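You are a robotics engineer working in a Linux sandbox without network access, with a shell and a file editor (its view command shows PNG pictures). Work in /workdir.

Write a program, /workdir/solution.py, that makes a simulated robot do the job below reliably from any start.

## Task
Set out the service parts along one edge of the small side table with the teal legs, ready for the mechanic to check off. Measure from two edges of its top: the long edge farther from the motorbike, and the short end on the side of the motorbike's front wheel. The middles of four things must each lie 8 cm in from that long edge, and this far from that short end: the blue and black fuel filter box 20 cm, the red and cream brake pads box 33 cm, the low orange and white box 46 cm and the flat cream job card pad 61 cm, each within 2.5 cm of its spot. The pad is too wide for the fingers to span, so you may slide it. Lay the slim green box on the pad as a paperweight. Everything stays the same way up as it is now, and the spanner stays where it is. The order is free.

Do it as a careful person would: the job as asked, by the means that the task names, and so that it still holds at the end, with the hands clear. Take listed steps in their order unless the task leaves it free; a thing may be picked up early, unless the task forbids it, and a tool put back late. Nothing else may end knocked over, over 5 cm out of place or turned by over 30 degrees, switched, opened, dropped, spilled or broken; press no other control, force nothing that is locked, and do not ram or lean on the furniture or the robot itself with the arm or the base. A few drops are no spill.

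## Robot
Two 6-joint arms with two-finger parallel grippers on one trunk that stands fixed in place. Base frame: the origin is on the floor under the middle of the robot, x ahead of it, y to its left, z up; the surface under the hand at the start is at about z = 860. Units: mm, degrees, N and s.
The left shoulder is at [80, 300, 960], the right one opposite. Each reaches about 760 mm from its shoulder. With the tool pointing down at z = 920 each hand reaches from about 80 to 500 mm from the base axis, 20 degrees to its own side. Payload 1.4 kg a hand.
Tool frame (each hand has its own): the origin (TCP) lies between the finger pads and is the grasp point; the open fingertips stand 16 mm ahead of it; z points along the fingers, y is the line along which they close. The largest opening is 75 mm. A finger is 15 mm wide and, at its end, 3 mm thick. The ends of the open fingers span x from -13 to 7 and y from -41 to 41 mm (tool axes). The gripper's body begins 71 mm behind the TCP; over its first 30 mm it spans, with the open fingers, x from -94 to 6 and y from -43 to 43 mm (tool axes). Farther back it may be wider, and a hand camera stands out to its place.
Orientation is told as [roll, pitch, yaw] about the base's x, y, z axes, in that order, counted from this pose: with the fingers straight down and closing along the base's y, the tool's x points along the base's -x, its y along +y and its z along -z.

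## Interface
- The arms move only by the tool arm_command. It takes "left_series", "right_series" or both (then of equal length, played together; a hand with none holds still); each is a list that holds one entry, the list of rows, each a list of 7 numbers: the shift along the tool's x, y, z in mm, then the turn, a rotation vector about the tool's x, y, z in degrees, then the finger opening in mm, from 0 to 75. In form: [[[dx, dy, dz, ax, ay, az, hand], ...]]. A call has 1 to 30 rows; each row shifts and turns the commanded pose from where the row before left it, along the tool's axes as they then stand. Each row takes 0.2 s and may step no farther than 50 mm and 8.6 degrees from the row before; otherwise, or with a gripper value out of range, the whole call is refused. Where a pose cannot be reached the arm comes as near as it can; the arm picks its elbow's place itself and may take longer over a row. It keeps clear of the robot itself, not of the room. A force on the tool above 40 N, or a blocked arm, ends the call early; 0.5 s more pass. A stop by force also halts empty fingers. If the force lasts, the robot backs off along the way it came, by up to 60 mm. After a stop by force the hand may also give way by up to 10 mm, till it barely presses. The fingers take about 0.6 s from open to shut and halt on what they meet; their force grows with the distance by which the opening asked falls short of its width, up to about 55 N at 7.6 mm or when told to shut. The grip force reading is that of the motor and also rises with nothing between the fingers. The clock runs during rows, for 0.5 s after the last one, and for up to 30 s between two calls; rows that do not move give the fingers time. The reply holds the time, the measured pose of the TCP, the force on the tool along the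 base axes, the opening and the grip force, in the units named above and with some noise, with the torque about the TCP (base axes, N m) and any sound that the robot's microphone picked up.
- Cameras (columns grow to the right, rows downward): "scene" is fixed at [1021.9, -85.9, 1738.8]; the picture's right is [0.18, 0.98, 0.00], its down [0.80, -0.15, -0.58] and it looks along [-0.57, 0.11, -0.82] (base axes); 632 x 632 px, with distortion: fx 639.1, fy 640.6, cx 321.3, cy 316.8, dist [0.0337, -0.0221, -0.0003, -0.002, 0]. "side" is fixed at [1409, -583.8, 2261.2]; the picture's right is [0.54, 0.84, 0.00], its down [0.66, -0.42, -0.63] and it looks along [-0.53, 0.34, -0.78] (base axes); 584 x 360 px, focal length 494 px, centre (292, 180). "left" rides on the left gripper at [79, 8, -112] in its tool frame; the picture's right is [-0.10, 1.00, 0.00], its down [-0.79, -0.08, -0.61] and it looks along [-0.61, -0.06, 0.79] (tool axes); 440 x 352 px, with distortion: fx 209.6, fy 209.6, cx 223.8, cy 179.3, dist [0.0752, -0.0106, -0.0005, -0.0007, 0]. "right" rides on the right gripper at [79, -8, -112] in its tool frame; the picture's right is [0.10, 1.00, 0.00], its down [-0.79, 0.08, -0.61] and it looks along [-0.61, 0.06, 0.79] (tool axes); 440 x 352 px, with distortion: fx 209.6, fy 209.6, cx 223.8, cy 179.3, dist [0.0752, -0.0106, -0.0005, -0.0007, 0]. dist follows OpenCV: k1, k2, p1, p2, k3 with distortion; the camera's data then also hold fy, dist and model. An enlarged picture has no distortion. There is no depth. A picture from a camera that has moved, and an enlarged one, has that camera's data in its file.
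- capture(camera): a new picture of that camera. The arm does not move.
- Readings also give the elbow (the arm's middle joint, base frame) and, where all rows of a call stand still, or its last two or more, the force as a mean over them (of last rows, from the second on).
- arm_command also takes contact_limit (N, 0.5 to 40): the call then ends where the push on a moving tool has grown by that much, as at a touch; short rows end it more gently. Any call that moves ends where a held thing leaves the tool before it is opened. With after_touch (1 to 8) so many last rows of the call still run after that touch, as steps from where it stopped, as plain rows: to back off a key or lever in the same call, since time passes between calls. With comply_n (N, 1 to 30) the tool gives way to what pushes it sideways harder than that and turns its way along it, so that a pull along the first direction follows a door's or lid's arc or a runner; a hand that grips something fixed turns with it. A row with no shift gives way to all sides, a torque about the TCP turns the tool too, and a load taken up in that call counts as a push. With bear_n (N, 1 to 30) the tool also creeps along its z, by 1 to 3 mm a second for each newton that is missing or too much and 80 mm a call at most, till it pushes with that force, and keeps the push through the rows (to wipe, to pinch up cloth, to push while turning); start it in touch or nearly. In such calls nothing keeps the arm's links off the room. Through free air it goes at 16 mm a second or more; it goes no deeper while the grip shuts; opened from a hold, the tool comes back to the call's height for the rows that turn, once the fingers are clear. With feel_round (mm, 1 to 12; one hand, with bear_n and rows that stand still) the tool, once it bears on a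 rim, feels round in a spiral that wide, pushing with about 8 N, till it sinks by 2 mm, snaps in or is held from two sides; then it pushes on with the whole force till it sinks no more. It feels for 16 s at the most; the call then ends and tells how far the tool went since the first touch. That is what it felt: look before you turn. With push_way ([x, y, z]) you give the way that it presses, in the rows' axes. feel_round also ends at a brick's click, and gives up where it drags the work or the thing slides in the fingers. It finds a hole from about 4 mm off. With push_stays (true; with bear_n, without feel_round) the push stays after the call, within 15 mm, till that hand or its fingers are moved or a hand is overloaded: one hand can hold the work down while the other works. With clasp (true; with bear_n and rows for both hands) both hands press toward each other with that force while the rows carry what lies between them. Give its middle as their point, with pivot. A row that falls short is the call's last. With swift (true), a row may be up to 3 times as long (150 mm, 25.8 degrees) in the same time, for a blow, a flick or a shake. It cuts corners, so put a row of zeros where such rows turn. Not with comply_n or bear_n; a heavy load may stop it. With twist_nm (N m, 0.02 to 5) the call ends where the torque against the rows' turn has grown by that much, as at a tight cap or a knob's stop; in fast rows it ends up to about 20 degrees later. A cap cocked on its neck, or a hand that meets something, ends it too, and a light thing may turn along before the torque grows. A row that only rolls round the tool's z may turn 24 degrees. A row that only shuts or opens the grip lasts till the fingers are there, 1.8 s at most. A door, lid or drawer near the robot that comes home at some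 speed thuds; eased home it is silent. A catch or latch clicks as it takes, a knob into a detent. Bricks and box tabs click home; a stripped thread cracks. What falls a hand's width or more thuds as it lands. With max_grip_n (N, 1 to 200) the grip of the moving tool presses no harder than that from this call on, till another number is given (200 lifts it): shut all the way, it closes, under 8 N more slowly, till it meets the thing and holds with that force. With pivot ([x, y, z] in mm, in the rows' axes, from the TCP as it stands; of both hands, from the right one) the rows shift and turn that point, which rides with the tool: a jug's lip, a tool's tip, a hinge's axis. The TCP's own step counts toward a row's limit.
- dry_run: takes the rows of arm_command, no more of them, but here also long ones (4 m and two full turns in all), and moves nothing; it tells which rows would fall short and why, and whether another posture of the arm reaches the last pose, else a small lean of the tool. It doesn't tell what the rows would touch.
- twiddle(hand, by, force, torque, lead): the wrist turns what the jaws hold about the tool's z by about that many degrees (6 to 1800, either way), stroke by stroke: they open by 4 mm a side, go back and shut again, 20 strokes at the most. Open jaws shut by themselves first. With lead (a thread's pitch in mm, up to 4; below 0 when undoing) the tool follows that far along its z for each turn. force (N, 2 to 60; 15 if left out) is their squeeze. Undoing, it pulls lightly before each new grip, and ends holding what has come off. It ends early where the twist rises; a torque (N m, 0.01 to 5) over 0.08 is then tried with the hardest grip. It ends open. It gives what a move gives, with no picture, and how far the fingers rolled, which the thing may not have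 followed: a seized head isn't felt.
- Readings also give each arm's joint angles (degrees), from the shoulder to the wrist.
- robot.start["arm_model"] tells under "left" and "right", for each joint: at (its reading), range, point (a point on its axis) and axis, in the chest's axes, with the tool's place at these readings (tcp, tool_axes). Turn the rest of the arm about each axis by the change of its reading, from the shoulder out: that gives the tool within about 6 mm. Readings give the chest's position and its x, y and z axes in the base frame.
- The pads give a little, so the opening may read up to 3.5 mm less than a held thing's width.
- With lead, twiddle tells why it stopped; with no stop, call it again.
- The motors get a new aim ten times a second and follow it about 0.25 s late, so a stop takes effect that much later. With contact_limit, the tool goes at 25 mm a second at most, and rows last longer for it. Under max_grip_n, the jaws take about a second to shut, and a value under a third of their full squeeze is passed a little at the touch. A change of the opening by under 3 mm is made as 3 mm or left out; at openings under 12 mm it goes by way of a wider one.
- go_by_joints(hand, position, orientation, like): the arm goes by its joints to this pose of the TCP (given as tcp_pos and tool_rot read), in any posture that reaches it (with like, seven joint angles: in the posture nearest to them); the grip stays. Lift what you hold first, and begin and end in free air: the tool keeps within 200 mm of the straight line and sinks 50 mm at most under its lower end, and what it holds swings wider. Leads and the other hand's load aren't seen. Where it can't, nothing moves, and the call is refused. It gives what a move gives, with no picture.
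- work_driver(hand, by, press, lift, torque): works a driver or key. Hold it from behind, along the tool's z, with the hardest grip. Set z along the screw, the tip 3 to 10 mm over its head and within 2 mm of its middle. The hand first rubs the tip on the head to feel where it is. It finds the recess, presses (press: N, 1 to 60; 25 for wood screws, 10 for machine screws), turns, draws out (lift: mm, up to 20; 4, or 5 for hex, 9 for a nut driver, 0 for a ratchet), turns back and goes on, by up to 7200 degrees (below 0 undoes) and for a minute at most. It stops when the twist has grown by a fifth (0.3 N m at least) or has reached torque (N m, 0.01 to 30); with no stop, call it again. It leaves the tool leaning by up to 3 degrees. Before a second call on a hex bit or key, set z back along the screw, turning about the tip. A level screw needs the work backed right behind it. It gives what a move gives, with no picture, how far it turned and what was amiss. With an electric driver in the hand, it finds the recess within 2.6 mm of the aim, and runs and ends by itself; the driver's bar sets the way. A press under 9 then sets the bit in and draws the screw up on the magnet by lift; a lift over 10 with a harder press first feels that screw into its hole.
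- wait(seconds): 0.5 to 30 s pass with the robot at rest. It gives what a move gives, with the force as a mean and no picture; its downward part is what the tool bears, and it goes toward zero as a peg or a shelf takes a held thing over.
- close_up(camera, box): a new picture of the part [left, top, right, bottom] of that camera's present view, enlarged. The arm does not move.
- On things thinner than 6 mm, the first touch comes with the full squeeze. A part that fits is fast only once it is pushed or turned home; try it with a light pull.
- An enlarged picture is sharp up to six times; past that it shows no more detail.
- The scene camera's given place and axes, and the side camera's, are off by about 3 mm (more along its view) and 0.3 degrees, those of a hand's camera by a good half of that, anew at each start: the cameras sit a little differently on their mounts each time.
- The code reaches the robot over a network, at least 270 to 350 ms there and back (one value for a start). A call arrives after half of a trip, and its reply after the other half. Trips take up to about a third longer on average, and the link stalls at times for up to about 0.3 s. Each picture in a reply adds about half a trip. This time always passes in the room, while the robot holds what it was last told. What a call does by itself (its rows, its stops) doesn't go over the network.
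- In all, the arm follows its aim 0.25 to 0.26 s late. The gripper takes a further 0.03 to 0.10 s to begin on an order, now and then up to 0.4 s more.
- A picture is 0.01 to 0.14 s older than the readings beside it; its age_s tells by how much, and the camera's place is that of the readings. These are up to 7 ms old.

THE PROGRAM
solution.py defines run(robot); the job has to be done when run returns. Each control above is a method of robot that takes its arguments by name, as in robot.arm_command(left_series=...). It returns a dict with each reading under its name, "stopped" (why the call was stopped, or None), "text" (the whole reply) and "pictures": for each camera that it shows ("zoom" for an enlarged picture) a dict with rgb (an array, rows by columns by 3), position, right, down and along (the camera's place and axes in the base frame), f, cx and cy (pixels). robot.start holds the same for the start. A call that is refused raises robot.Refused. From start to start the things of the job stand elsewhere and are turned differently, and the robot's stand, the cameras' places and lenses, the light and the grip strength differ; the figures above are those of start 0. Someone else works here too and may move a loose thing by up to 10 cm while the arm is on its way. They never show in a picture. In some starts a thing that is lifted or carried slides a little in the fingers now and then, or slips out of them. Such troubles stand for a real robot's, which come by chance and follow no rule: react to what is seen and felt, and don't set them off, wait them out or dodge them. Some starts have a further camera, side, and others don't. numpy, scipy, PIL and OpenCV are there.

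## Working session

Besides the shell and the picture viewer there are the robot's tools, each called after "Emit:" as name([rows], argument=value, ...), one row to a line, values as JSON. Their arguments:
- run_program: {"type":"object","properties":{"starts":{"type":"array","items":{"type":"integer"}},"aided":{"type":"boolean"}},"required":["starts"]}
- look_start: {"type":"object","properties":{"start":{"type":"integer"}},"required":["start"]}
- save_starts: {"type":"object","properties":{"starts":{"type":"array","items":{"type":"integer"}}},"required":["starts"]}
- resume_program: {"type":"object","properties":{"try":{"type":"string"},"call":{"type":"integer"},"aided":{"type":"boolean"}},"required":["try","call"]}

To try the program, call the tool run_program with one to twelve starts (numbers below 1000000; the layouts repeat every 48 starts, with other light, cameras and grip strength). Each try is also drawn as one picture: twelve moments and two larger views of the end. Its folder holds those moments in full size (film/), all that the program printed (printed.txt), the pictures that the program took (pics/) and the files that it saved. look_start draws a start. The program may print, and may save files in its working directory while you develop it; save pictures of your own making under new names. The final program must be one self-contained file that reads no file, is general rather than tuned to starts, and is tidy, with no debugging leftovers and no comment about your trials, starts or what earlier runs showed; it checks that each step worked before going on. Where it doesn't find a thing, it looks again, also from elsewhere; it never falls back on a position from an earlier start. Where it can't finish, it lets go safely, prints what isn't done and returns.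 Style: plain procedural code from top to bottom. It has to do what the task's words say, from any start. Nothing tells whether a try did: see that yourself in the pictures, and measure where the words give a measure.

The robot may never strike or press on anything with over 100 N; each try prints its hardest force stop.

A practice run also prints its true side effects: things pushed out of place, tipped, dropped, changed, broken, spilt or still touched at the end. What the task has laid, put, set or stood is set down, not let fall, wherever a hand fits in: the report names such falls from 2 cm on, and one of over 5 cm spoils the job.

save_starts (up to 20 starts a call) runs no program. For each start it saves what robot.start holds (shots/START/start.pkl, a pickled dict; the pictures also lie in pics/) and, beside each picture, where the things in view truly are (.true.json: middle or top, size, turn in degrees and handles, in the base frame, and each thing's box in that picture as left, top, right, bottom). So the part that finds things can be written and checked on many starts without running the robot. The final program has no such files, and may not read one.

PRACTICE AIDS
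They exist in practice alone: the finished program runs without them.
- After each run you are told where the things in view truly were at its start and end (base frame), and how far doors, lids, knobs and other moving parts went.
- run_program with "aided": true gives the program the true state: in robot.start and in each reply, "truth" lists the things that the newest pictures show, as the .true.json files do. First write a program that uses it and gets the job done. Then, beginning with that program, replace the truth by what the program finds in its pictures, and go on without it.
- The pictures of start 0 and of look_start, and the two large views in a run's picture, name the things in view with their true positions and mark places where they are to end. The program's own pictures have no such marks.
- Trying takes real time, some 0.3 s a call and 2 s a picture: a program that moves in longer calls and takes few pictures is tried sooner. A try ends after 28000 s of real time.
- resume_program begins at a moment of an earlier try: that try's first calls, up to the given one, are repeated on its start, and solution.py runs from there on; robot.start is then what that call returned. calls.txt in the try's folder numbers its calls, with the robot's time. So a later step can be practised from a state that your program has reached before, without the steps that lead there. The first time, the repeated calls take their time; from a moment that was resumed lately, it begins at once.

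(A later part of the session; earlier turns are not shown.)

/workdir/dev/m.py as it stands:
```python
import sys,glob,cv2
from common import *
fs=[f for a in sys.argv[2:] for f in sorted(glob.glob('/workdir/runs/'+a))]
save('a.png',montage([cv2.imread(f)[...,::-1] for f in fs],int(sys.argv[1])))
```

```bash
cd /workdir/runs; grep -vE "^   find|^(left|right|chest|time)|^world" 015_start33/log.txt | sed -E "s/array//g; s/'//g" | cut -c1-200 | sed -n '/MOVE brake/,$p'; grep -B22 "stopped in" 015_start33/log.txt | head -9;  cd ../dev; python3 m.py 4 '015_start33/v3[3-9]*' '015_start33/v4*' '015_start33/v5*'
```

```text
MOVE brake grip right lean 70.0 twist 45.0 p [44.  -0.  20.5] gap 75.0 cost 24.3 route [[734.0, -328.0, 922.0, 134.0], [444.0, -87.0, 922.0, 179.0], [408.0, -82.0, 922.0, 180.0]] t 363.7
   look 31 [ 0.2  0.2  0.1  1.3 -3.3 -0.9] chi 1.4 table 0.83 {brake: (1.02, 0.18, 0.88)}
   look 32 [ 0.5 -0.7  0.1 -0.5  3.3 -1.4] chi 1.5 table 0.0 {brake: (0.78, -0.05, 0.7)}
      truth-plan brake [ 3.4 10.1  0.   1.2  0. ] width 74.6
MOVE brake grip right lean 70.0 twist -45.0 p [-44.    0.   20.5] gap 75.0 cost 25.4 route [[734.0, -349.0, 922.0, 44.0], [670.0, -267.0, 922.0, 329.0], [595.0, -192.0, 922.0, 329.0], [408.0, -82.0, 9
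   look 34 [ 0.7  0.5  0.1  0.1 -6.1  1.6] chi 0.8 table 0.84 {brake: (1.03, 0.17, 0.9)}
   look 35 [-0.1  0.7  0.5 -1.3  2.5 -1.7] chi 1.8 table 0.99 {brake: (0.79, 0.11, 0.81)}
      truth-plan brake [ 3.4 10.1  0.   1.2  0. ] width 74.6
MOVE brake grip right lean 62.0 twist 45.0 p [44.  -0.  20.5] gap 75.0 cost 26.4 route [[736.0, -327.0, 922.0, 136.0], [504.0, -147.0, 922.0, 166.0], [408.0, -82.0, 922.0, 180.0]] t 411.3
   look 37 [ 0.4  0.4  0.1  1.9 -5.1  1.1] chi 0.7 table 0.85 {brake: (1.03, 0.19, 0.9)}
   look 38 [ 1.1 -0.9  0.3 -0.4  1.7 -1.7] chi 3.1 table 0.38 {brake: (0.96, 0.23, 0.75)}
   look 39 [ 0.4 -0.9  0.6 -3.4  5.5 -2.5] chi 4.8 table 0.94 {brake: (1.03, 0.31, 0.83)}
   grip 1.9 31.4 32.0 [ 1.1 -0.8  5.3]
      truth-plan brake [  1.9  -8.    0.  -17.8   0. ] width 31.4
      truth-plan brake [  1.9  -8.   -4.  -14.8   2. ] width 31.0
      truth-plan brake [ 14.6  -3.8  -5.  -10.1   3. ] width 30.1
   down 2.5 [-4.1 -2.2 -3.4]
   down 1.0 [-3.4 -1.6 -0.9]
   down 0.3 [-1.9 -0.3  2.4]
      truth-plan brake [ 17.6  -0.8   0.  -11.1   0. ] width 74.9
MOVE brake grip right lean 30.0 twist 0.0 p [ 0.   0.  20.5] gap 75.0 cost 0.6 route [[421.0, -91.0, 922.0, 170.0], [408.0, -82.0, 922.0, 180.0]] t 483.8
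   look 41 [ 0.3 -0.4 -0.4 -4.7 -1.4 -0.4] chi 3.6 table 0.68 {green: (0.89, 0.89, 0.81), fuel: (1.03, 0.84, 0.79), pad: (0.45, 0.8, 0.71), brake: (1.02, 0.98, 0.84), jet: (0.33, 0.99, 0.86)}
   look 42 [-0.4  0.4 -0.1 -3.9  0.9  2.9] chi 3.8 table 0.68 {fuel: (1.02, 1.12, 0.85), brake: (1.05, 1.52, 0.71), jet: (0.8, 1.0, 0.73)}
   look 43 [-0.3  0.2  0.  -1.2  2.1  0.8] chi 1.0 table 0.85 {fuel: (0.78, 0.94, 0.67), brake: (0.98, 1.43, 0.87), jet: (0.41, 0.91, 0.73)}
   grip 1.7 29.1 32.5 [-1.   0.6 -2.2]
      truth-plan brake [4.6 6.9 0.  0.  0. ] width 29.1
      truth-plan brake [ 2.6  5.9 -4.   0.   2. ] width 29.1
      truth-plan brake [ 13.6   5.2 -20.   -0.1   1. ] width 29.4
   down 23.6 [22.3 -0.6 53.7]
   down 23.3 [22.2 -0.7 57.4]
stops so far: 1, the hardest at 40 N
stopped in row 1 (right hand): the force on the tool passed its limit at 40 N (the readings are from after the stop); the commanded pose is now the measured one
      truth-plan brake [ 1.5 14.3  0.  10.   0. ] width 74.9
left_tcp_pos: [225.7, 435.4, 1003.2]
left_tool_rot: [0.0, -9.3, 38.7]
left_contact_force: [0.1, -0.1, 0.6]
left_mean force: [-0.3, -0.03, -0.13]
left_wrist_torque: [-0.01, 0.0, 0.01]
left_finger_gap: 74.6
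left_grip_force: 0.1
left_joint angles: [-39.2, -11.4, 0.0, 108.6, 73.5, 89.9, -0.5]
left_elbow: [34.9, 280.1, 1219.0]
```

```bash
cd /workdir && ls && ls runs | tail -30 && wc -l src/*.py && cat src/1_base.py
```

```text
__pycache__
dev
pics
runs
shots
solution.py
src
start0
viz
007_start0
007_start3
008_start11
008_start17
008_start20
008_start33
008_start4
008_start9
009_start0
009_start14
010_start1
010_start2
010_start3
010_start4
010_start5
010_start6
010_start7
010_start8
011_start4
012_start4
013_start4
014_start14
015_start10
015_start11
015_start12
015_start13
015_start15
015_start33
015_start4
015_start9
  178 src/1_base.py
  423 src/2_vision.py
  230 src/3_arm.py
  380 src/4_plan.py
  229 src/5_job.py
   46 src/9_debug.py
 1486 total
"""Sets out the service parts along the edge of the side table and lays the green box on the pad.

Each round looks the table over with the hands drawn back, picks one move, aims it by the hand's
camera and makes it. Things are carried low, round one another; the pad is slid by its top.
Lengths are in mm and angles in degrees. A thing's pose is [x, y, z, yaw] of its middle.
"""
from functools import lru_cache
from itertools import product

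import cv2
import numpy as np
from scipy.sparse import coo_matrix
from scipy.sparse.csgraph import dijkstra
from scipy.spatial.transform import Rotation

# ---------------------------------------------------------------- the job

TOP = 860.0
BEVEL = 4.0
SIZE = {"table": np.array([800.0, 420, 32]), "fuel": np.array([100.0, 50, 50]),
        "brake": np.array([100.0, 30, 85]), "jet": np.array([80.0, 60, 30]),
        "pad": np.array([127.0, 90, 9]), "green": np.array([90.0, 26, 26]),
        "spanner": np.array([184.0, 23, 5])}
TITLE = {"green": "green box", "fuel": "fuel filter box", "pad": "job card pad",
         "brake": "brake pads box", "jet": "orange and white box"}
FROM_END = {"fuel": 200, "brake": 330, "jet": 460, "pad": 610}
FROM_EDGE = 80 + BEVEL
TWIST = {"fuel": 16, "brake": 45, "jet": 7, "green": 40}
PULL_FROM = {"jet": 7, "fuel": 9, "green": np.inf}
LIFT, CLEAR, GRIP = 20, 55, 35
ORDER = ["pad", "green", "jet", "fuel", "brake"]

# How much a pixel of each colour speaks for a thing's end, side and top, and against bare table.
# The pad's side is its binding, and it has a fourth row for the header, which reaches to HEADER_LINE.
# Colours: red, orange, green, blue, white, dark, cream, plain.
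LOOKS = {"green": [[-1, -1, 3, -1, 0, 0, 0, -1.5], [-1, -1, 3, -1, 0, 0, 0, -1.5], [-1, -1, 3, -1, 1, 0, 0, -1.5]],
         "fuel": [[-1, 0, -1, 3, -1, .5, 0, -1.5], [-1, -1, -1, 3, 0, 1.5, 0, -1.2], [-1, -1, -1, 3, 0, 1.5, 0, -1]],
         "pad": [[-1, -1, -1, -1, .5, 0, 1, -.5], [3, -1, -1, -1, 0, .5, 0, -.5], [-1, -2, -1, -1, 2, -.5, .5, -1],
                 [1, -1, -1, 1, .7, .5, 0, 0]],
         "brake": [[3, 0, -1, -1, -.5, -.5, 0, -1.5], [2, 0, -1, -1, .5, .5, 1.5, -.6], [2, 0, -1, -1, 2, -.5, 1, -1.5]],
         "jet": [[0, 3, -1, -1, -.5, -.5, 0, -1.5], [0, 2, -1, -1, 1, .5, 1, -.6], [-1, 3, -1, -1, 2, -.5, 1, -1.5]]}
HEADER_LINE = -29.0
USUAL_EVIDENCE = {"green": 2.3, "fuel": 1.0, "pad": 1.6, "brake": 1.5, "jet": 1.9}

# ---------------------------------------------------------------- the robot

SIDE = {"left": 1, "right": -1}
UPPER_ARM, FOREARM, ELBOW_ZERO, WRIST, TOOL_AHEAD, TOOL_ASIDE = 264.0, 252.2, 13.77, 74.0, 166.3, 44.0
JOINT_RANGE = np.array([[-100, 100], [-35, 110], [29, 158], [-83, 83], [-80, 80], [-113, 113]], float)
EASY_MARGIN = np.array([20, 15, 25, 12, 35, 30])
OPEN = 75.0
FAST, SLOW = 30, 14
UP = np.array([0.0, 0, 1])
DOWN = np.diag([-1.0, 1, -1])
CUBE = np.array([[x, y, z] for x in (-.5, .5) for y in (-.5, .5) for z in (-.5, .5)])
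# Cuts through a finger, in tool axes: z, x of its slanted edge, thickness. Its straight edge is at FINGER_X.
FINGER = np.array([[16, -5, 1.4], [8, -13, 3.3], [0, -21, 4.7], [-10, -31, 6.3], [-22, -44, 10.8],
                   [-36, -58, 16.7], [-50, -94, 22.7], [-63, -94, 24.9]])
FINGER_X = 6.5
ROOM_CAMERA = np.diag([.25, .25, .25, 3, 3, 3]) ** 2
ARM_DOUBT = np.diag([2.5] * 6 + [6] * 2) ** 2


class Trouble(Exception):
    """A step did not go as planned."""


# ---------------------------------------------------------------- geometry

def spin(yaw):
    """Rotation matrices about the vertical."""
    a = np.radians(yaw)
    c, s, o = np.cos(a), np.sin(a), np.zeros_like(a)
    return np.stack([np.stack([c, -s, o], -1), np.stack([s, c, o], -1), np.stack([o, o, o + 1], -1)], -2)


def turn(rotvec):
    return Rotation.from_rotvec(rotvec, degrees=True).as_matrix()


def rotvec_of(matrix):
    return Rotation.from_matrix(matrix).as_rotvec(degrees=True)


def wrap(angle, period=360):
    return (angle + period / 2) % period - period / 2


def ramp(x, zero, one):
    return np.clip((x - zero) / (one - zero), 0, 1)


def tool_axes(yaw, lean, roll=0):
    """The tool pointing down, leant towards the heading yaw and rolled about its fingers."""
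    return spin(yaw) @ turn([0, -lean, 0]) @ DOWN @ spin(roll)


def to_world(pose, points):
    return points @ spin(pose[3]).T + pose[:3]


def to_local(pose, points):
    return (points - pose[:3]) @ spin(pose[3])


def corners(name, pose):
    return to_world(pose, CUBE * SIZE[name])


def box_distance(name, pose, points):
    """Distance of points from a thing; below zero inside it."""
    d = np.abs(to_local(pose, points)) - SIZE[name] / 2
    return np.linalg.norm(np.maximum(d, 0), axis=-1) + np.minimum(d.max(-1), 0)


def edge_room(table, points):
    """How far points lie in from the nearest edge of the table."""
    return (SIZE["table"][:2] / 2 - np.abs(to_local(table, points)[..., :2])).min(-1)


def rests_on_pad(world, pose):
    return "pad" in world and bool((np.abs(to_local(world["pad"], pose[:3])[:2]) < SIZE["pad"][:2] / 2).all())


# ---------------------------------------------------------------- arm model

def joints_for(side, p, axes):
    """Joint angles for tool poses. Beyond reach the elbow comes out straight, which is out of range."""
    x, z = axes[..., 0], axes[..., 2]
    w = p - TOOL_AHEAD * z - TOOL_ASIDE * x - [60, 300 * side, 960]
    swing = np.arctan2(w[..., 1], w[..., 0])
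    frame = spin(np.degrees(swing))
    out, across = frame[..., 0], frame[..., 1]
    pitch = np.arctan2((z * out).sum(-1), z[..., 2]) % (2 * np.pi)
    sway = np.arcsin(np.clip((z * across).sum(-1), -1, 1))
    r = np.hypot(w[..., 0], w[..., 1]) - 20 - WRIST * np.sin(pitch)
    h = w[..., 2] - WRIST * np.cos(pitch)
    bend = np.arccos(np.clip((r * r + h * h - UPPER_ARM ** 2 - FOREARM ** 2) / (2 * UPPER_ARM * FOREARM), -1, 1))
    shoulder = np.arctan2(r, h) - np.arctan2(FOREARM * np.sin(bend), UPPER_ARM + FOREARM * np.cos(bend))
    elbow = bend + np.radians(ELBOW_ZERO)
    unrolled = np.cos(pitch)[..., None] * out - np.sin(pitch)[..., None] * UP
    roll = np.arctan2((np.cross(unrolled, x) * z).sum(-1), (unrolled * x).sum(-1))
    return np.degrees(np.stack([swing, shoulder, elbow, pitch - shoulder - elbow, sway, roll], -1))


def links_at(side, q):
    """For joint angles: the TCP, the tool's axes, a point on each joint's axis and those axes."""
    frame = spin(q[..., 0])
    out, across, up = frame[..., 0], frame[..., 1], frame[..., 2]
    a = np.radians(q)[..., None]
    slopes = np.cumsum(a[..., 1:4, :], -2)
    slopes[..., 1, :] -= np.radians(ELBOW_ZERO)
    upper, fore, link = np.moveaxis(np.sin(slopes) * out[..., None, :] + np.cos(slopes) * UP, -2, 0)
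    foot = np.zeros_like(out) + [60, 300 * side, 960]
    points = np.cumsum(np.stack([foot, 20 * out, UPPER_ARM * upper, FOREARM * fore, WRIST * link, 0 * out], -2), -2)
    unrolled = np.cross(across, link)
    z = np.cos(a[..., 4, :]) * link + np.sin(a[..., 4, :]) * across
    x = np.cos(a[..., 5, :]) * unrolled + np.sin(a[..., 5, :]) * np.cross(z, unrolled)
    tcp = points[..., 5, :] + TOOL_AHEAD * z + TOOL_ASIDE * x
    return tcp, np.stack([x, np.cross(z, x), z], -1), points, np.stack([up, across, across, across, -unrolled, z], -2)


@lru_cache
def hand_parts(side, gap):
    """The hand as convex pieces, each a set of points in tool axes."""
    parts = []
    for sign in (-1, 1):
        for cuts in (FINGER[:6], FINGER[5:]):
            parts.append([[x, sign * (gap / 2 + y), z] for z, back, thick in cuts for y in (0, thick)
                          for x in np.linspace(back, FINGER_X, int((FINGER_X - back) / 18) + 2)])
    parts.append([[x, y, z] for x in np.linspace(-94, 6, 5) for y in np.linspace(-43, 43, 5) for z in (-59, -84)])
    ring = spin(np.arange(0.0, 360, 45))[..., 0]
    parts.append(np.concatenate([r * ring + [-TOOL_ASIDE, 0, z] for r, z in ((36, -105), (36, -130), (66, -166))]))
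    camera = np.array([84, 8 * side, -118])
    parts.append(np.vstack([CUBE * 24 + camera, np.linspace([0, 0, -112], camera, 6)]))
    return [np.array(part, float) for part in parts]
```

```bash
cd /workdir && cat src/2_vision.py
```

```text
# ---------------------------------------------------------------- pictures

def make_view(picture):
    """A picture without distortion, with its camera's pose and a mask of the pixels that may be used."""
    lens = np.array([[picture["f"], 0, picture["cx"] - .5],
                     [0, picture.get("fy", picture["f"]), picture["cy"] - .5], [0, 0, 1]])
    height, width = picture["rgb"].shape[:2]
    dist = np.array(picture.get("dist", np.zeros(5)), float)
    u, v = cv2.initUndistortRectifyMap(lens, dist, None, lens, (width, height), cv2.CV_32FC1)
    rgb = cv2.remap(np.asarray(picture["rgb"], np.uint8), u, v, cv2.INTER_CUBIC, borderMode=cv2.BORDER_REPLICATE)
    axes = Rotation.from_matrix(np.stack([picture["right"], picture["down"], picture["along"]], 1)).as_matrix()
    return {"lens": lens, "axes": axes, "eye": np.array(picture["position"], float),
            "log": np.log(cv2.GaussianBlur(rgb.astype(np.float32), (0, 0), 0.7) + 12),
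            "free": (u > 1) & (v > 1) & (u < width - 2) & (v < height - 2)}


def shifted(view, shift, pivot):
    """The view with its camera turned about pivot by shift[:3] and moved by shift[3:6]."""
    rotation = turn(shift[:3])
    return {**view, "axes": rotation @ view["axes"], "eye": rotation @ (view["eye"] - pivot) + pivot + shift[3:6]}


def project(view, points):
    q = (points - view["eye"]) @ (view["lens"] @ view["axes"].T).T
    return q[..., :2] / np.maximum(q[..., 2:], 1), q[..., 2]


def sample(image, uv):
    uv = uv.astype(np.float32)
    return cv2.remap(image, uv[..., 0], uv[..., 1], cv2.INTER_LINEAR, borderMode=cv2.BORDER_REPLICATE)


def outline(view, points, grow=0):
    """Mask of the pixels that a convex body covers."""
    mask = np.zeros(view["free"].shape, np.uint8)
    uv, depth = project(view, points)
    if (depth > 10).sum() > 2:
        hull = cv2.convexHull(np.round(uv[depth > 10]).astype(np.int32))
        cv2.fillConvexPoly(mask, hull, 1)
        if grow:
            cv2.polylines(mask, [hull], True, 1, 2 * grow)
    return mask > 0


def table_top(view, world):
    grid = np.stack(np.meshgrid(np.linspace(-.485, .485, 41), np.linspace(-.475, .475, 21), [.6]), -1).reshape(-1, 3)
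    return outline(view, to_world(world["table"], grid * SIZE["table"])) & view["free"]


def bare_table(view, world):
    """Mask of the pixels where the table's top should show."""
    mask = table_top(view, world)
    for name in world:
        if name != "table":
            mask &= ~outline(view, corners(name, world[name]), 4)
    return mask


def colours(view, world):
    """Each pixel's share in the colours of LOOKS, all judged against the table's top."""
    bare = bare_table(view, world)
    tint = view["log"] - np.median(view["log"][bare if bare.sum() > 200 else view["free"]], 0)
    red, blue, light = tint[..., 0] - tint[..., 1], tint[..., 2] - tint[..., 1], tint.mean(2)
    hue, strength = np.degrees(np.arctan2(blue, red)), np.hypot(red, blue)
    vivid = ramp(strength, .08, .2)
    shares = [vivid * ramp(np.abs(wrap(hue - middle)), 31, 19) for middle in (0, -50, -140, 130)]
    white, dark = (1 - vivid) * ramp(light, .09, .2), (1 - vivid) * ramp(light, -.45, -.75)
    rest = 1 - vivid - white - dark
    cream = rest * ramp(strength * np.cos(np.radians(hue + 45)), .02, .05)
    trust = np.where(table_top(view, world), 1, .15)
    shares = [share * trust for share in shares + [white, dark, cream]]
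    plain = rest - cream + .25 * (trust < 1)
    return np.stack(shares + [plain], -1).astype(np.float32) * view["free"][..., None]


def row_sums(shares, name):
    """Running sums along the rows of what speaks for each kind of face of a thing."""
    return [np.pad(np.cumsum(shares @ np.array(w, np.float32), 1), ((1, 1), (1, 0))) for w in LOOKS[name]]


def face_sum(sums, uv, rows=12):
    """Sum of the evidence in each of many quadrilaterals; zero for those that face away."""
    total = np.zeros(len(uv))
    a, b = uv, np.roll(uv, -1, 1)
    facing = (a[..., 0] * b[..., 1] - a[..., 1] * b[..., 0]).sum(1) < 0
    a, b = a[facing, None], b[facing, None]
    low, high = np.clip([a[..., 1].min((1, 2)), a[..., 1].max((1, 2))], -1, len(sums) - 2)
    row = (low[:, None] + (high - low)[:, None] * (np.arange(rows) + .5) / rows)[..., None]
    crossing = (b[..., 1] <= row).astype(int) - (a[..., 1] <= row)
    column = a[..., 0] + (row - a[..., 1]) * (b[..., 0] - a[..., 0]) / np.where(crossing, b[..., 1] - a[..., 1], 1)
    values = sums[np.round(row).astype(int) + 1, np.clip(column + 1, 0, sums.shape[1] - 1).astype(int)]
    total[facing] = (values * crossing).sum((1, 2)) * (high - low) / rows
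    return total


@lru_cache
def faces(name):
    """A thing's faces: the row of LOOKS that tells the colours of each, and its corners."""
    quads = [(axis, np.roll([[s, -1, -s], [s, 1, -s], [s, 1, s], [s, -1, s]], axis, 1) * SIZE[name] / 2)
             for axis, s in ((0, -1), (0, 1), (1, -1), (1, 1), (2, 1))]
    if name == "pad":
        sheet, header = quads[4][1].copy(), quads[4][1].copy()
        sheet[:, 1], header[:, 1] = np.maximum(sheet[:, 1], HEADER_LINE), np.minimum(header[:, 1], HEADER_LINE)
        quads[3:] = (0, quads[3][1]), (2, sheet), (3, header)
    return quads


def evidence(view, sums, name, middles, frames):
    """How well the picture's colours bear out each of many poses of a thing."""
    total = 0
    for kind, quad in faces(name):
        uv, depth = project(view, np.einsum("nij,kj->nki", frames, quad) + middles[:, None])
        total = total + face_sum(sums[kind], uv) * (depth.min(1) > 5)
    return total


def climb(score, middle, spread, first=1000):
    """The best point of a score, by drawing ever tighter clouds of guesses."""
    random, cloud = np.random.default_rng(0), np.diag(spread ** 2) if spread.ndim == 1 else spread
    floor = np.diag(np.diag(cloud)) * 4e-4
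    for count in [first] + [400] * 6:
        guesses = random.multivariate_normal(middle, cloud, count)
        best = guesses[np.argsort(-score(guesses))[:35]]
        middle, cloud = best.mean(0), 1.3 * np.cov(best.T) + floor
    return middle


# ---------------------------------------------------------------- fitting edges

def hidden_by(name, pose, eye, points):
    start, half = to_local(pose, eye), SIZE[name] / 2 + 2
    ray = to_local(pose, points) - start + 1e-9
    a, b = (-half - start) / ray, (half - start) / ray
    enter, leave = np.minimum(a, b).max(1), np.maximum(a, b).min(1)
    return (enter < leave) & (enter < 1) & (leave > 0)


def edge_points(view, world, name):
    """Points on a thing's edges that the camera sees, a few pixels apart, and the edges' directions."""
    pose, half = world[name], SIZE[name] / 2
    eye, limit = to_local(pose, view["eye"]), np.array(view["free"].shape[::-1]) - 1
    points, ways = [np.zeros((0, 3))], [np.zeros((0, 3))]
    edges = [(k, np.roll([0, si, sj], k) * half) for k in range(3) for si, sj in product((-1, 1), repeat=2)]
    edges = [(k, middle) for k, middle in edges if (np.sign(middle) * eye > half).any()]
    for k, middle in edges + [(0, [0, HEADER_LINE, half[2]])] * (name == "pad"):
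        edge = to_world(pose, middle + np.outer(np.arange(2 - half[k], half[k] - 1.9), np.eye(3)[k]))
        uv, depth = project(view, edge)
        inside = (depth > 20) & ((uv > 0) & (uv < limit)).all(1)
        if inside.any():
            kept = np.unique(np.linalg.norm(uv[inside] - uv[inside][0], axis=1) // 5, return_index=True)[1]
            points.append(edge[inside][kept])
            ways.append(np.tile(spin(pose[3])[:, k], (len(kept), 1)))
    points, ways = np.concatenate(points), np.concatenate(ways)
    u, v = np.round(project(view, points)[0]).astype(int).T
    seen = view["free"][v, u]
    for other in world:
        if other not in (name, "table"):
            seen &= ~hidden_by(other, world[other], view["eye"], points)
    return points[seen], ways[seen]


def contrast(step):
    """Size of a step in log colour, with changes of hue counting more than those of lightness."""
    grey = step.mean(-1, keepdims=True)
    return np.sqrt(3 * ((step - grey) ** 2).sum(-1) + grey[..., 0] ** 2)


def edge_slopes(view, points, ways, reach, run):
    """For each point: the contrast across its edge at every half pixel within reach, and pixels per mm of shift."""
    uv, depth = project(view, points)
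    along = project(view, points + ways)[0] - uv
    along /= np.linalg.norm(along, axis=1, keepdims=True) + 1e-9
    normal = along[:, ::-1] * [-1, 1]
    line = uv[:, None] + np.arange(-reach - 1, reach + 1.1, .5)[:, None] * normal[:, None]
    profile = np.mean([sample(view["log"], line + k * along[:, None]) for k in range(-run, run + 1, 2)], 0)
    camera = view["lens"] @ view["axes"].T
    gain = (normal @ camera[:2] - (normal * uv).sum(1, keepdims=True) * camera[2]) / depth[:, None]
    return contrast(profile[:, 4:] - profile[:, :-4]), gain


def match_edges(view, points, ways, reach):
    """For each point: pixels to the picture's nearest edge, that edge's strength, and pixels per mm of shift."""
    slope, gain = edge_slopes(view, points, ways, reach + 1, 2)
    before, here, after, steps = slope[:, :-2], slope[:, 1:-1], slope[:, 2:], np.arange(-reach - .5, reach + 1, .5)
    strength = ((here >= before) & (here > after)) * here ** 2 / (here ** 2 + .07 ** 2)
    offset = steps + np.clip(.25 * (before - after) / np.minimum(before - 2 * here + after, -1e-6), -.25, .25)
    best = np.arange(len(points)), (strength * np.exp(-2 * (steps / reach) ** 2)).argmax(1)
    return offset[best], strength[best], gain


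def shift_grid(mm, degrees):
    along = np.arange(-mm, mm + 1, 1.5)
    return np.stack(np.meshgrid(along, along, [0], np.linspace(-degrees, degrees, 11)), -1).reshape(-1, 4)


def edge_support(view, world, name, poses, run):
    """How well the picture's edges bear out each of many poses close to a thing's present one."""
    points, ways = edge_points(view, world, name)
    if len(points) < 10:
        return np.zeros(len(poses))
    slope, gain = edge_slopes(view, points, ways, 30, run)
    peaks = (slope == cv2.dilate(slope, np.ones((1, 7)))) * slope ** 2 / (slope ** 2 + .04 ** 2)
    peaks = cv2.filter2D(peaks, -1, np.array([[.1, .4, .8, 1, .8, .4, .1]]))
    peaks -= peaks.mean(1, keepdims=True)
    gain = np.column_stack([gain, np.radians(np.cross(points - world[name][:3], gain)[:, 2])])
    columns = np.clip(60.5 + 2 * (poses - world[name]) @ gain.T, 0, 120).astype(int)
    return peaks[np.arange(len(points)), columns].sum(1) / np.sqrt(len(points))


def robust_step(slopes, offsets, strengths, reach, prior, x):
    """One step of a least-squares fit that shrugs off stray edges. Gives the step and its information matrix."""
    step = np.zeros(len(x))
    for _ in range(6):
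        weights = strengths / (1 + ((offsets - slopes @ step) / (reach / 4)) ** 2)
        information = slopes.T @ (slopes * weights[:, None]) + prior
        step = np.linalg.solve(information, slopes.T @ (weights * offsets) - prior @ x)
    return step, information


def fit_edges(view, world, slack, camera_cov, pivot, reaches=(3, 3, 2, 2), first=np.zeros(6)):
    """Fits the camera's pose and the poses of the things in slack (name: spread) to the picture's edges.

    Gives the camera's shift, its covariance, the fitted world, and for each thing the share of its
    edge points that the picture bears out.
    """
    names = list(slack)
    prior = np.diag(np.repeat([0.0, 0.0] + [slack[name] ** -2 for name in names], 3))
    prior[:6, :6] = np.linalg.inv(camera_cov)
    x = np.concatenate([first, np.zeros(3 * len(names))])
    fitted = dict(world)
    for reach in reaches:
        now, rows = shifted(view, x, pivot), [np.zeros((0, len(x) + 3))]
        for k, name in enumerate(names):
            points, ways = edge_points(now, fitted, name)
            if len(points):
                offsets, strengths, gain = match_edges(now, points, ways, reach)
                row = np.zeros((len(points), len(x) + 3))
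                row[:, :3], row[:, 3:6] = np.radians(np.cross(gain, points - pivot - x[3:6])), -gain
                row[:, 6 + 3 * k:8 + 3 * k] = gain[:, :2]
                row[:, 8 + 3 * k] = np.radians(np.cross(points - fitted[name][:3], gain)[:, 2])
                row[:, -3], row[:, -2], row[:, -1] = offsets, strengths, k
                rows.append(row)
        rows = np.concatenate(rows)
        slopes, (offsets, strengths, owner) = rows[:, :-3], rows[:, -3:].T
        step, information = robust_step(slopes, offsets, strengths, reach, prior, x)
        x += step
        fitted.update({name: world[name] + np.insert(x[6 + 3 * k:9 + 3 * k], 2, 0) for k, name in enumerate(names)})
    borne_out = strengths * (np.abs(offsets - slopes @ step) < 1)
    quality = {name: borne_out[owner == k].sum() / max((owner == k).sum(), 1) for k, name in enumerate(names)}
    return x[:6], np.linalg.inv(information)[:6, :6], fitted, quality


# ---------------------------------------------------------------- finding the table and the things

def plan_view(view, middle, yaw, half, cell):
    """The picture as seen from above at the table's height, and the mask of its usable cells."""
    a, b = np.meshgrid(np.arange(-half[0], half[0] + 1, cell), np.arange(-half[1], half[1] + 1, cell))
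    points = to_world(np.array([*middle[:2], TOP - 2, yaw]), np.stack([a, b, 0 * a], -1))
    uv, depth = project(view, points)
    usable = (sample(view["free"].astype(np.float32), uv) > .99) & (depth > 0)
    return sample(view["log"], uv), usable, points


def table_guesses(view):
    """Some rectangles of the table's size that have clear edges and a plain inside."""
    cell, found = 5, []
    length, width = (SIZE["table"][:2] / cell).astype(int)
    view = {**view, "log": cv2.GaussianBlur(view["log"], (0, 0), .8)}
    for yaw in np.arange(0, 180, 1.5):
        image, usable, points = plan_view(view, [550, 0], yaw, (900, 600), cell)
        usable = cv2.erode(usable.astype(np.uint8), np.ones((3, 3))) > 0
        score, rough = 0, 0
        for axis, span, apart in ((0, length, width), (1, width, length)):
            step = np.roll(image, 1, axis) - np.roll(image, -1, axis)
            rough = rough + ramp(contrast(step), .05, .15)
            edge = contrast(cv2.blur(step, (15, 1) if axis == 0 else (1, 15)))
            edge = np.where(usable, edge ** 2 / (edge ** 2 + .04 ** 2), .45)
            edge = cv2.blur(edge, (span, 1) if axis == 0 else (1, span))
            score = score + np.roll(edge, apart // 2, axis) + np.roll(edge, -apart // 2, axis)
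        odd = np.maximum(ramp(rough, 0, 1), ramp(image.mean(2), np.log(90), np.log(60)))
        score = score - 2 * cv2.blur(np.where(usable, odd, .4), (length - 6, width - 6))
        score[np.linalg.norm(points[..., :2] - [550, 0], axis=2) > 400] = -9
        for row, column in np.argwhere((score == cv2.dilate(score, np.ones((9, 9)))) & (score > score.max() - .4)):
            found.append((score[row, column], [*points[row, column, :2], TOP - BEVEL - SIZE["table"][2] / 2, yaw]))
    guesses = []
    for _, pose in sorted(found, reverse=True)[:400]:
        pose = np.array(pose)
        if all(np.linalg.norm((pose - other)[:2]) > 30 or abs(wrap(pose[3] - other[3], 180)) > 4 for other in guesses):
            guesses.append(pose)
    return guesses[:12]


def fit_table(view, pose):
    """Gives how well the picture bears the table's edges out at the best pose near this one, and that pose."""
    poses = pose + shift_grid(27, 1.5)
    scores = edge_support(view, {"table": pose}, "table", poses, 10)
    return scores.max(), poses[scores.argmax()]


def find_table(views):
    """The table's pose in the first view that shows it, or None."""
    fits = [[fit_table(view, guess) for view in views] for seen in views for guess in table_guesses(seen)]
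    for view, (score, pose) in zip(views, max(fits, key=lambda row: sum(fit[0] for fit in row), default=[])):
        if score > 3.5:
            pose = fit_table(view, pose)[1]
            return fit_edges(view, {"table": pose}, {"table": 20.0}, ROOM_CAMERA, view["eye"], (4, 4, 3, 3, 2, 2))[2]["table"]
    return None


def camera_shift(view, table):
    """The small shift of a fixed camera that makes its picture agree with the table's pose, or None."""
    score, pose = fit_table(view, table)
    if score < 3.5:
        return None
    yaw = table[3] - pose[3]
    first = np.array([0, 0, yaw, *(table[:3] - view["eye"] - spin(yaw) @ (pose[:3] - view["eye"]))])
    return fit_edges(view, {"table": table}, {"table": .1}, ROOM_CAMERA + np.diag([0, 0, 1, 400, 400, 0]),
                     view["eye"], (4, 4, 3, 3, 2, 2), first)[0]


def resting_height(world, name, pose):
    return TOP + SIZE[name][2] / 2 + (SIZE["pad"][2] if name == "green" and rests_on_pad(world, pose) else 0)


def hiding(view, world, name):
    """Mask of the pixels that belong to other things, but for the pad, which hides nothing."""
    mask = np.zeros(view["free"].shape, bool)
    for other in world:
        if other not in (name, "table", "spanner") and (other, name) != ("pad", "green"):
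            mask |= outline(view, corners(other, world[other]))
    return mask


def search_thing(view, shares, world, name):
    """The pose anywhere on the table that the picture's colours bear out best."""
    sums = row_sums(shares * ~hiding(view, world, name)[..., None], name)
    a, b = np.meshgrid(*(np.arange(10 - half, half, 10) for half in SIZE["table"][:2] / 2))
    spots = to_world(world["table"], np.stack([a, b, 0 * a], -1).reshape(-1, 3))
    spots[:, 2] = TOP + SIZE[name][2] / 2
    scores = [evidence(view, sums, name, spots, spin(np.full(len(spots), yaw))) for yaw in (0.0, 60.0, 120.0)]
    spots = np.repeat(spots[np.argsort(-np.max(scores, 0))[:200]], 18, 0)
    yaws = np.tile(np.arange(0.0, 180, 10), 200)
    best = (evidence(view, sums, name, spots, spin(yaws)) * project(view, spots)[1] ** 2).argmax()
    z, found = resting_height(world, name, spots[best]), []
    for flip in (0, 180) if name == "pad" else (0,):
        x, y, yaw = climb(lambda g: evidence(view, sums, name, np.insert(g[:, :2], 2, z, 1), spin(g[:, 2])),
                          np.array([*spots[best, :2], yaws[best] + flip]), np.array([9.0, 9, 7]), 600)
        pose = np.array([x, y, z, yaw])
        poses = pose + shift_grid(15, 7)
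        found.append((poses, evidence(view, sums, name, poses[:, :3], spin(poses[:, 3])),
                      edge_support(view, {**world, name: pose}, name, poses, 4)))
    poses, colour, edges = map(np.concatenate, zip(*found))
    return poses[(edges + 8 * colour / max(colour.max(), 1)).argmax()]


def shown_share(view, world, name):
    """The share of a thing's outline that lies open to the camera."""
    box = corners(name, world[name])
    uv, depth = project(view, box)
    shown = outline(view, box) & view["free"] & ~hiding(view, world, name)
    return (depth.min() > 15) * shown.sum() / (cv2.contourArea(cv2.convexHull(uv.astype(np.float32))) + 1)


def likeness(view, shares, world, name):
    """How much the place where a thing should show looks like it; about 1 where it is there."""
    shown = view["free"] & ~hiding(view, world, name)
    pixels = (outline(view, corners(name, world[name])) & shown).sum()
    total = evidence(view, row_sums(shares * shown[..., None], name), name, world[name][None, :3], spin(world[name][None, 3]))
    return total[0] / max(pixels, 1) / USUAL_EVIDENCE[name]


def find_things(view, known, names):
    """Adds to the known world those of the named things that this view shows beyond doubt."""
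    world = dict(known)
    shares = colours(view, world)
    for name in names + names:
        world[name] = search_thing(view, shares, world, name)
    _, _, world, quality = fit_edges(view, world, dict.fromkeys(names, 5.0), np.eye(6) * 1e-6, view["eye"])
    debug('   find', {n: (round(shown_share(view, world, n), 2), round(likeness(view, shares, world, n), 2), round(quality[n], 2)) for n in names})  # DEBUG
    return {**known, **{name: world[name] for name in names if shown_share(view, world, name) > .4
                        and likeness(view, shares, world, name) > .42 and quality[name] > .45}}


def find_spanner(view, world):
    """The long, slim streak of fine detail on the bare table, if there is one."""
    view = {**view, "free": bare_table(view, world)}
    cell, best_score, best = 2, .1, None
    length, width = (SIZE["spanner"][:2] / cell).astype(int)
    for yaw in np.arange(0, 180, 4):
        image, usable, points = plan_view(view, world["table"], yaw, (450, 450), cell)
        usable = cv2.erode(usable.astype(np.uint8), np.ones((3, 3)))
        detail = ramp(contrast(np.roll(image, 1, 0) - np.roll(image, -1, 0)), .05, .15) * usable
        score = 2 * cv2.blur(detail, (length, width)) - 2 * cv2.blur(detail, (length + 10, 3 * width))
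        if score.max() > best_score:
            x, y, _ = points[np.unravel_index(score.argmax(), score.shape)]
            best_score, best = score.max(), np.array([x, y, TOP + SIZE["spanner"][2] / 2, yaw])
    return best


def bike_front(view, table, normal, along):
    """Which way along the table the motorbike beyond it faces: 1 or -1, or 0 where none shows.

    Its teal fairing hangs low behind the front wheel, while its teal tank lies high and farther back.
    """
    debug_bike(view, table, normal, along)  # DEBUG
    height, width = view["free"].shape
    pixels = np.stack([*np.meshgrid(np.arange(width), np.arange(height)), np.ones((height, width))], -1)
    rays = pixels @ np.linalg.inv(view["lens"]).T @ view["axes"].T
    points = view["eye"] + rays * ((table[:3] - view["eye"]) @ normal + 700) / np.maximum(rays @ normal, .01)[..., None]
    place, z = (points - table[:3]) @ along, points[..., 2]
    tint = view["log"] - np.median(view["log"][view["free"]], 0)
    red, blue = tint[..., 0] - tint[..., 1], tint[..., 2] - tint[..., 1]
    teal = (red < -.45) & (blue < -.2 * red) & (blue > .35 * red) & view["free"]
    teal &= (np.abs(place) < 1300) & (z > 100) & (z < TOP + 350)
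    teal = cv2.morphologyEx(teal.astype(np.uint8), cv2.MORPH_OPEN, np.ones((5, 5))) > 0
    if teal.sum() < 1500:
        return 0
    low, high = np.percentile(z[teal], [25, 60])
    lead = np.median(place[teal & (z <= low)]) - np.median(place[teal & (z >= high)])
    debug('bike', teal.sum(), low, high, lead)  # DEBUG
    return int(np.sign(lead)) * (abs(lead) > 80)
```

```bash
cd /workdir && cat src/3_arm.py
```

```text
# ---------------------------------------------------------------- moving an arm
#
# The motors read the joints some degrees off. A tool pose is (p, axes); the arm's "aim" and "read"
# are in the motors' terms, and "offsets" and "rest" turn those into true poses.

def tool_pose(reply, hand):
    axes = Rotation.from_euler("xyz", reply[hand + "_tool_rot"], degrees=True).as_matrix() @ DOWN
    return np.array(reply[hand + "_tcp_pos"], float), axes


def new_arm(robot, hand):
    pose = tool_pose(robot.start, hand)
    return {"robot": robot, "hand": hand, "side": SIDE[hand], "aim": pose, "read": pose, "gap": OPEN, "width": OPEN,
            "offsets": np.zeros(6), "shift": np.zeros(3), "cov": ARM_DOUBT,
            "rest": np.zeros(6), "mount": np.zeros(3), "holding": False, "failed": []}


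def true_joints(arm):
    return joints_for(arm["side"], *arm["read"]) + arm["offsets"]


def true_pose(arm):
    p, axes = links_at(arm["side"], true_joints(arm))[:2]
    return p + arm["shift"] + arm["rest"][3:], turn(arm["rest"][:3]) @ axes


def as_read(arm, p, axes):
    """What the motors read when the tool is truly at this pose."""
    q = joints_for(arm["side"], p - arm["shift"] - arm["rest"][3:], turn(-arm["rest"][:3]) @ axes)
    return links_at(arm["side"], q - arm["offsets"])[:2]


def send(arm, poses, stride=FAST, still=0, **options):
    """Leads the arm's aim through the poses, with at most stride mm to a row."""
    rows, (p0, axes0) = [], arm["aim"]
    for p, axes in poses:
        swing = rotvec_of(axes0.T @ axes)
        count = int(max(np.linalg.norm(p - p0) / stride, np.linalg.norm(swing) / (stride / 5))) + 1
        rows += [[*((p - p0) / count @ axes0 @ turn(swing * k / count)), *(swing / count), arm["gap"]]
                 for k in range(count)]
        p0, axes0 = p, axes
    rows = np.array(rows + [[0] * 6 + [arm["gap"]]] * still).tolist()
    for first in range(0, len(rows), 30):
        reply = arm["robot"].arm_command(**{arm["hand"] + "_series": [rows[first:first + 30]]}, **options)
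        arm["read"], arm["width"] = tool_pose(reply, arm["hand"]), reply[arm["hand"] + "_finger_gap"]
        arm["reply"] = reply  # DEBUG
        if reply["stopped"] or "out of reach" in reply["text"]:
            arm["aim"] = arm["read"]
            raise Trouble(f"the {arm['hand']} arm stopped: {reply['stopped'] or 'out of reach'}")
    arm["aim"] = p0, axes0


def set_fingers(arm, gap, **options):
    arm["gap"] = gap
    send(arm, [], still=3, **options)


def nudge(arm, shift, stride=SLOW, **options):
    send(arm, [(arm["aim"][0] + shift, arm["aim"][1])], stride, **options)


def relax(arm):
    """Takes the strain out of the arm where it stands, then raises the tool a little."""
    p, axes = arm["read"]
    send(arm, [(p, axes), (p + 12 * UP, axes)], 7)


def settle(arm, p, axes, within=1.5, ways=(1, 1, 1)):
    """Makes up for the joints' friction till the tool stands at this true pose. Gives the distance left."""
    p, axes = as_read(arm, p, axes)
    for _ in range(5):
        miss, tilt = (p - arm["read"][0]) * ways, rotvec_of(axes @ arm["read"][1].T)
        if not within < np.abs(miss).max() < 25:
            break
        send(arm, [(arm["aim"][0] + .8 * np.clip(miss, -12, 12), turn(.5 * tilt) @ arm["aim"][1])], SLOW)
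    return np.linalg.norm((p - arm["read"][0]) * ways)


def go(arm, poses, stride=FAST, **options):
    """Moves through true poses."""
    send(arm, [as_read(arm, *pose) for pose in poses], stride, **options)


def go_by_joints(arm, goals):
    """Moves through true joint angles, each joint at an even pace."""
    poses, q = [], true_joints(arm)
    for goal in goals:
        steps = np.linspace(q, goal, int(np.abs(goal - q).max() / 3.5) + 2)[1:]
        poses += zip(*links_at(arm["side"], steps - arm["offsets"])[:2])
        q = goal
    send(arm, poses, 42)


def press_depth(arm):
    """How far below a thing to aim for a light press; the arm is the softer the farther it reaches."""
    return 5 + 11 * (np.linalg.norm(arm["read"][0][:2] - [60, 300 * arm["side"]]) / 370) ** 2


def follow(arm, poses, pressing):
    """Leads the tool on from the first true pose through the others, making up for its lag; a press is kept up."""
    poses = [as_read(arm, *pose) for pose in poses]
    lead, miss = arm["aim"][0] - arm["read"][0], poses[0][0] - arm["read"][0]
    for first in range(1, len(poses), 5):
        if pressing:
            lead[2] = -miss[2] - press_depth(arm)
        if pressing and first == 1:
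            send(arm, [(poses[0][0] + lead, poses[0][1])], 7)
        stretch = poses[first:first + 5]
        send(arm, [(p + lead, axes) for p, axes in stretch], SLOW)
        miss = stretch[-1][0] - arm["read"][0]
        if pressing: debug('   drag', miss, arm["read"][0] - arm["aim"][0], arm["reply"][arm["hand"] + "_contact_force"])  # DEBUG
        if np.linalg.norm(miss) > 35:
            raise Trouble(f"the {arm['hand']} hand is off its way")
        lead += .6 * miss


def touch_down(arm, drop):
    """Lowers the tool till it, or what it holds, stands on something that lies about drop below."""
    floor = arm["read"][0][2] - drop
    nudge(arm, -drop * UP)
    stalls = 0
    for _ in range(12):
        height = arm["read"][0][2]
        nudge(arm, -4 * UP)
        stalls = stalls + 1 if height - arm["read"][0][2] < 1.3 else 0
        debug('   down', round(arm["read"][0][2] - floor, 1), (arm["read"][0] - arm["aim"][0]))  # DEBUG
        if stalls > (height > floor + 5) + (height > floor + 10):
            return
    raise Trouble(f"the {arm['hand']} hand finds nothing to rest on")


def parked(side):
    return joints_for(side, np.array([215.0, 430 * side, 1010]), tool_axes(40 * side, 5))


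# ---------------------------------------------------------------- the cameras and the arms

def mask_arm(view, arm, grow):
    p, axes = true_pose(arm)
    joints = links_at(arm["side"], true_joints(arm))[2]
    bodies = [part @ axes.T + p for part in hand_parts(arm["side"], arm["width"])]
    bodies += [np.vstack([CUBE * 80 + joints[k], CUBE * 80 + joints[k + 1]]) for k in (1, 2, 3)]
    for body in bodies:
        view["free"] = view["free"] & ~outline(view, body, grow)


def room_view(arms, camera, shift=np.zeros(6)):
    """A new picture of a fixed camera, set true by shift, with the arms masked out."""
    view = make_view(arms[0]["robot"].capture(camera=camera)["pictures"][camera])
    view = shifted(view, shift, view["eye"])
    for arm in arms:
        mask_arm(view, arm, 5)
    return view


def hand_view(arm):
    """A new picture of the hand's camera, posed as well as is known, with the hand masked out."""
    view = make_view(arm["robot"].capture(camera=arm["hand"])["pictures"][arm["hand"]])
    (p, axes), (true_p, true_axes) = arm["read"], true_pose(arm)
    view["eye"] = view["eye"] + axes @ arm["mount"]
    for part in hand_parts(arm["side"], arm["width"])[:6]:
        view["free"] &= ~outline(view, part @ axes.T + p, 5)
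    return shifted(view, np.append(rotvec_of(true_axes @ axes.T), true_p - p), p)


def find_mount(arm):
    """Finds how far the hand's camera sits off its place, from the outline of the open fingers."""
    view, (p, axes) = hand_view(arm), arm["read"]
    view = {**view, "eye": (view["eye"] - p) @ axes, "axes": axes.T @ view["axes"]}
    z, back, thick = FINGER.T
    half = arm["width"] / 2
    lines = [np.stack([0 * z + FINGER_X, half + thick, z], 1), np.stack([back, half + .4 + (16 - z) / 18, z], 1)[:5]]
    lines += [line * [1, -1, 1] for line in lines]
    points = np.concatenate([line[:-1] + share * np.diff(line, axis=0) for line in lines for share in (.2, .4, .6, .8)])
    ways = np.concatenate([np.diff(line, axis=0) / 10 for line in lines for _ in range(4)])
    shift = np.zeros(3)
    for reach in (12, 9, 6, 4, 3):
        offsets, strengths, gain = match_edges({**view, "eye": view["eye"] + shift}, points, ways, reach)
        shift += robust_step(-gain, offsets, strengths, reach, np.eye(3) / 4, shift)[0]
    if np.mean(strengths * (np.abs(offsets) < 1.5)) > .5:
        arm["mount"] = shift


def in_sight(view, world):
    """The things of which enough shows in the view, with the number of their pixels."""
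    sizes = {name: (outline(view, corners(name, world[name])) & view["free"] & ~hiding(view, world, name)).sum()
             for name in TITLE if name in world and project(view, corners(name, world[name]))[1].min() > 15}
    return {name: size for name, size in sizes.items() if size > 250}


def gone(view, world, names):
    """Those of the named things that this view should show well, but doesn't."""
    shares = colours(view, world)
    return [name for name in names if shown_share(view, world, name) > .5
            and likeness(view, shares, world, name) < .15]


def look_by_hand(arm, world, target=None):
    """Learns from the hand's camera where the tool truly is. Gives the view and the world as seen in it."""
    arm["rest"] = np.zeros(6)
    view, p = hand_view(arm), true_pose(arm)[0]
    _, _, points, ways = links_at(arm["side"], true_joints(arm))
    slopes = np.hstack([np.vstack([ways.T, np.radians(np.cross(ways, p - points)).T]), np.eye(6)[:, 3:5]])
    cov = arm["cov"] + np.eye(8) * .3 ** 2
    expected = slopes @ cov @ slopes.T + np.diag([.4, .4, .4, 2, 2, 2]) ** 2
    shares, sizes = colours(view, world), in_sight(view, world)
    sums = {name: row_sums(shares, name) for name in sizes}

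    def score(shifts):
        total, back = -.5 * (shifts @ np.linalg.inv(expected) * shifts).sum(1), turn(-shifts[:, :3])
        for name, size in sizes.items():
            middles = np.einsum("nij,nj->ni", back, world[name][:3] - p - shifts[:, 3:]) + p
            total += .7 * evidence(view, sums[name], name, middles, back @ spin(world[name][3])) / np.sqrt(size)
        return total

    shift, left, seen, quality = fit_edges(view, world, dict.fromkeys(["table", *sizes], 1.2), expected, p,
                                           (6, 6, 4, 4, 3, 3, 2, 2), climb(score, np.zeros(6), expected))
    view = shifted(view, shift, p)
    debug_look(arm, view, seen, quality, shift, expected, sizes)  # DEBUG
    if target and (target not in sizes or quality[target] < .45 or likeness(view, shares, seen, target) < .1):
        arm["offsets"], arm["shift"], arm["cov"] = .6 * arm["offsets"], .6 * arm["shift"], ARM_DOUBT
        raise Trouble(f"the {TITLE[target]} is not where it was")
    if sizes:
        gain = cov @ slopes.T @ np.linalg.inv(expected)
        arm["offsets"], arm["shift"] = arm["offsets"] + (gain @ shift)[:6], arm["shift"] + [*(gain @ shift)[6:], 0]
        arm["cov"] = cov - gain @ (expected - left) @ gain.T
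        arm["rest"] = shift - slopes @ gain @ shift
    return view, seen
```

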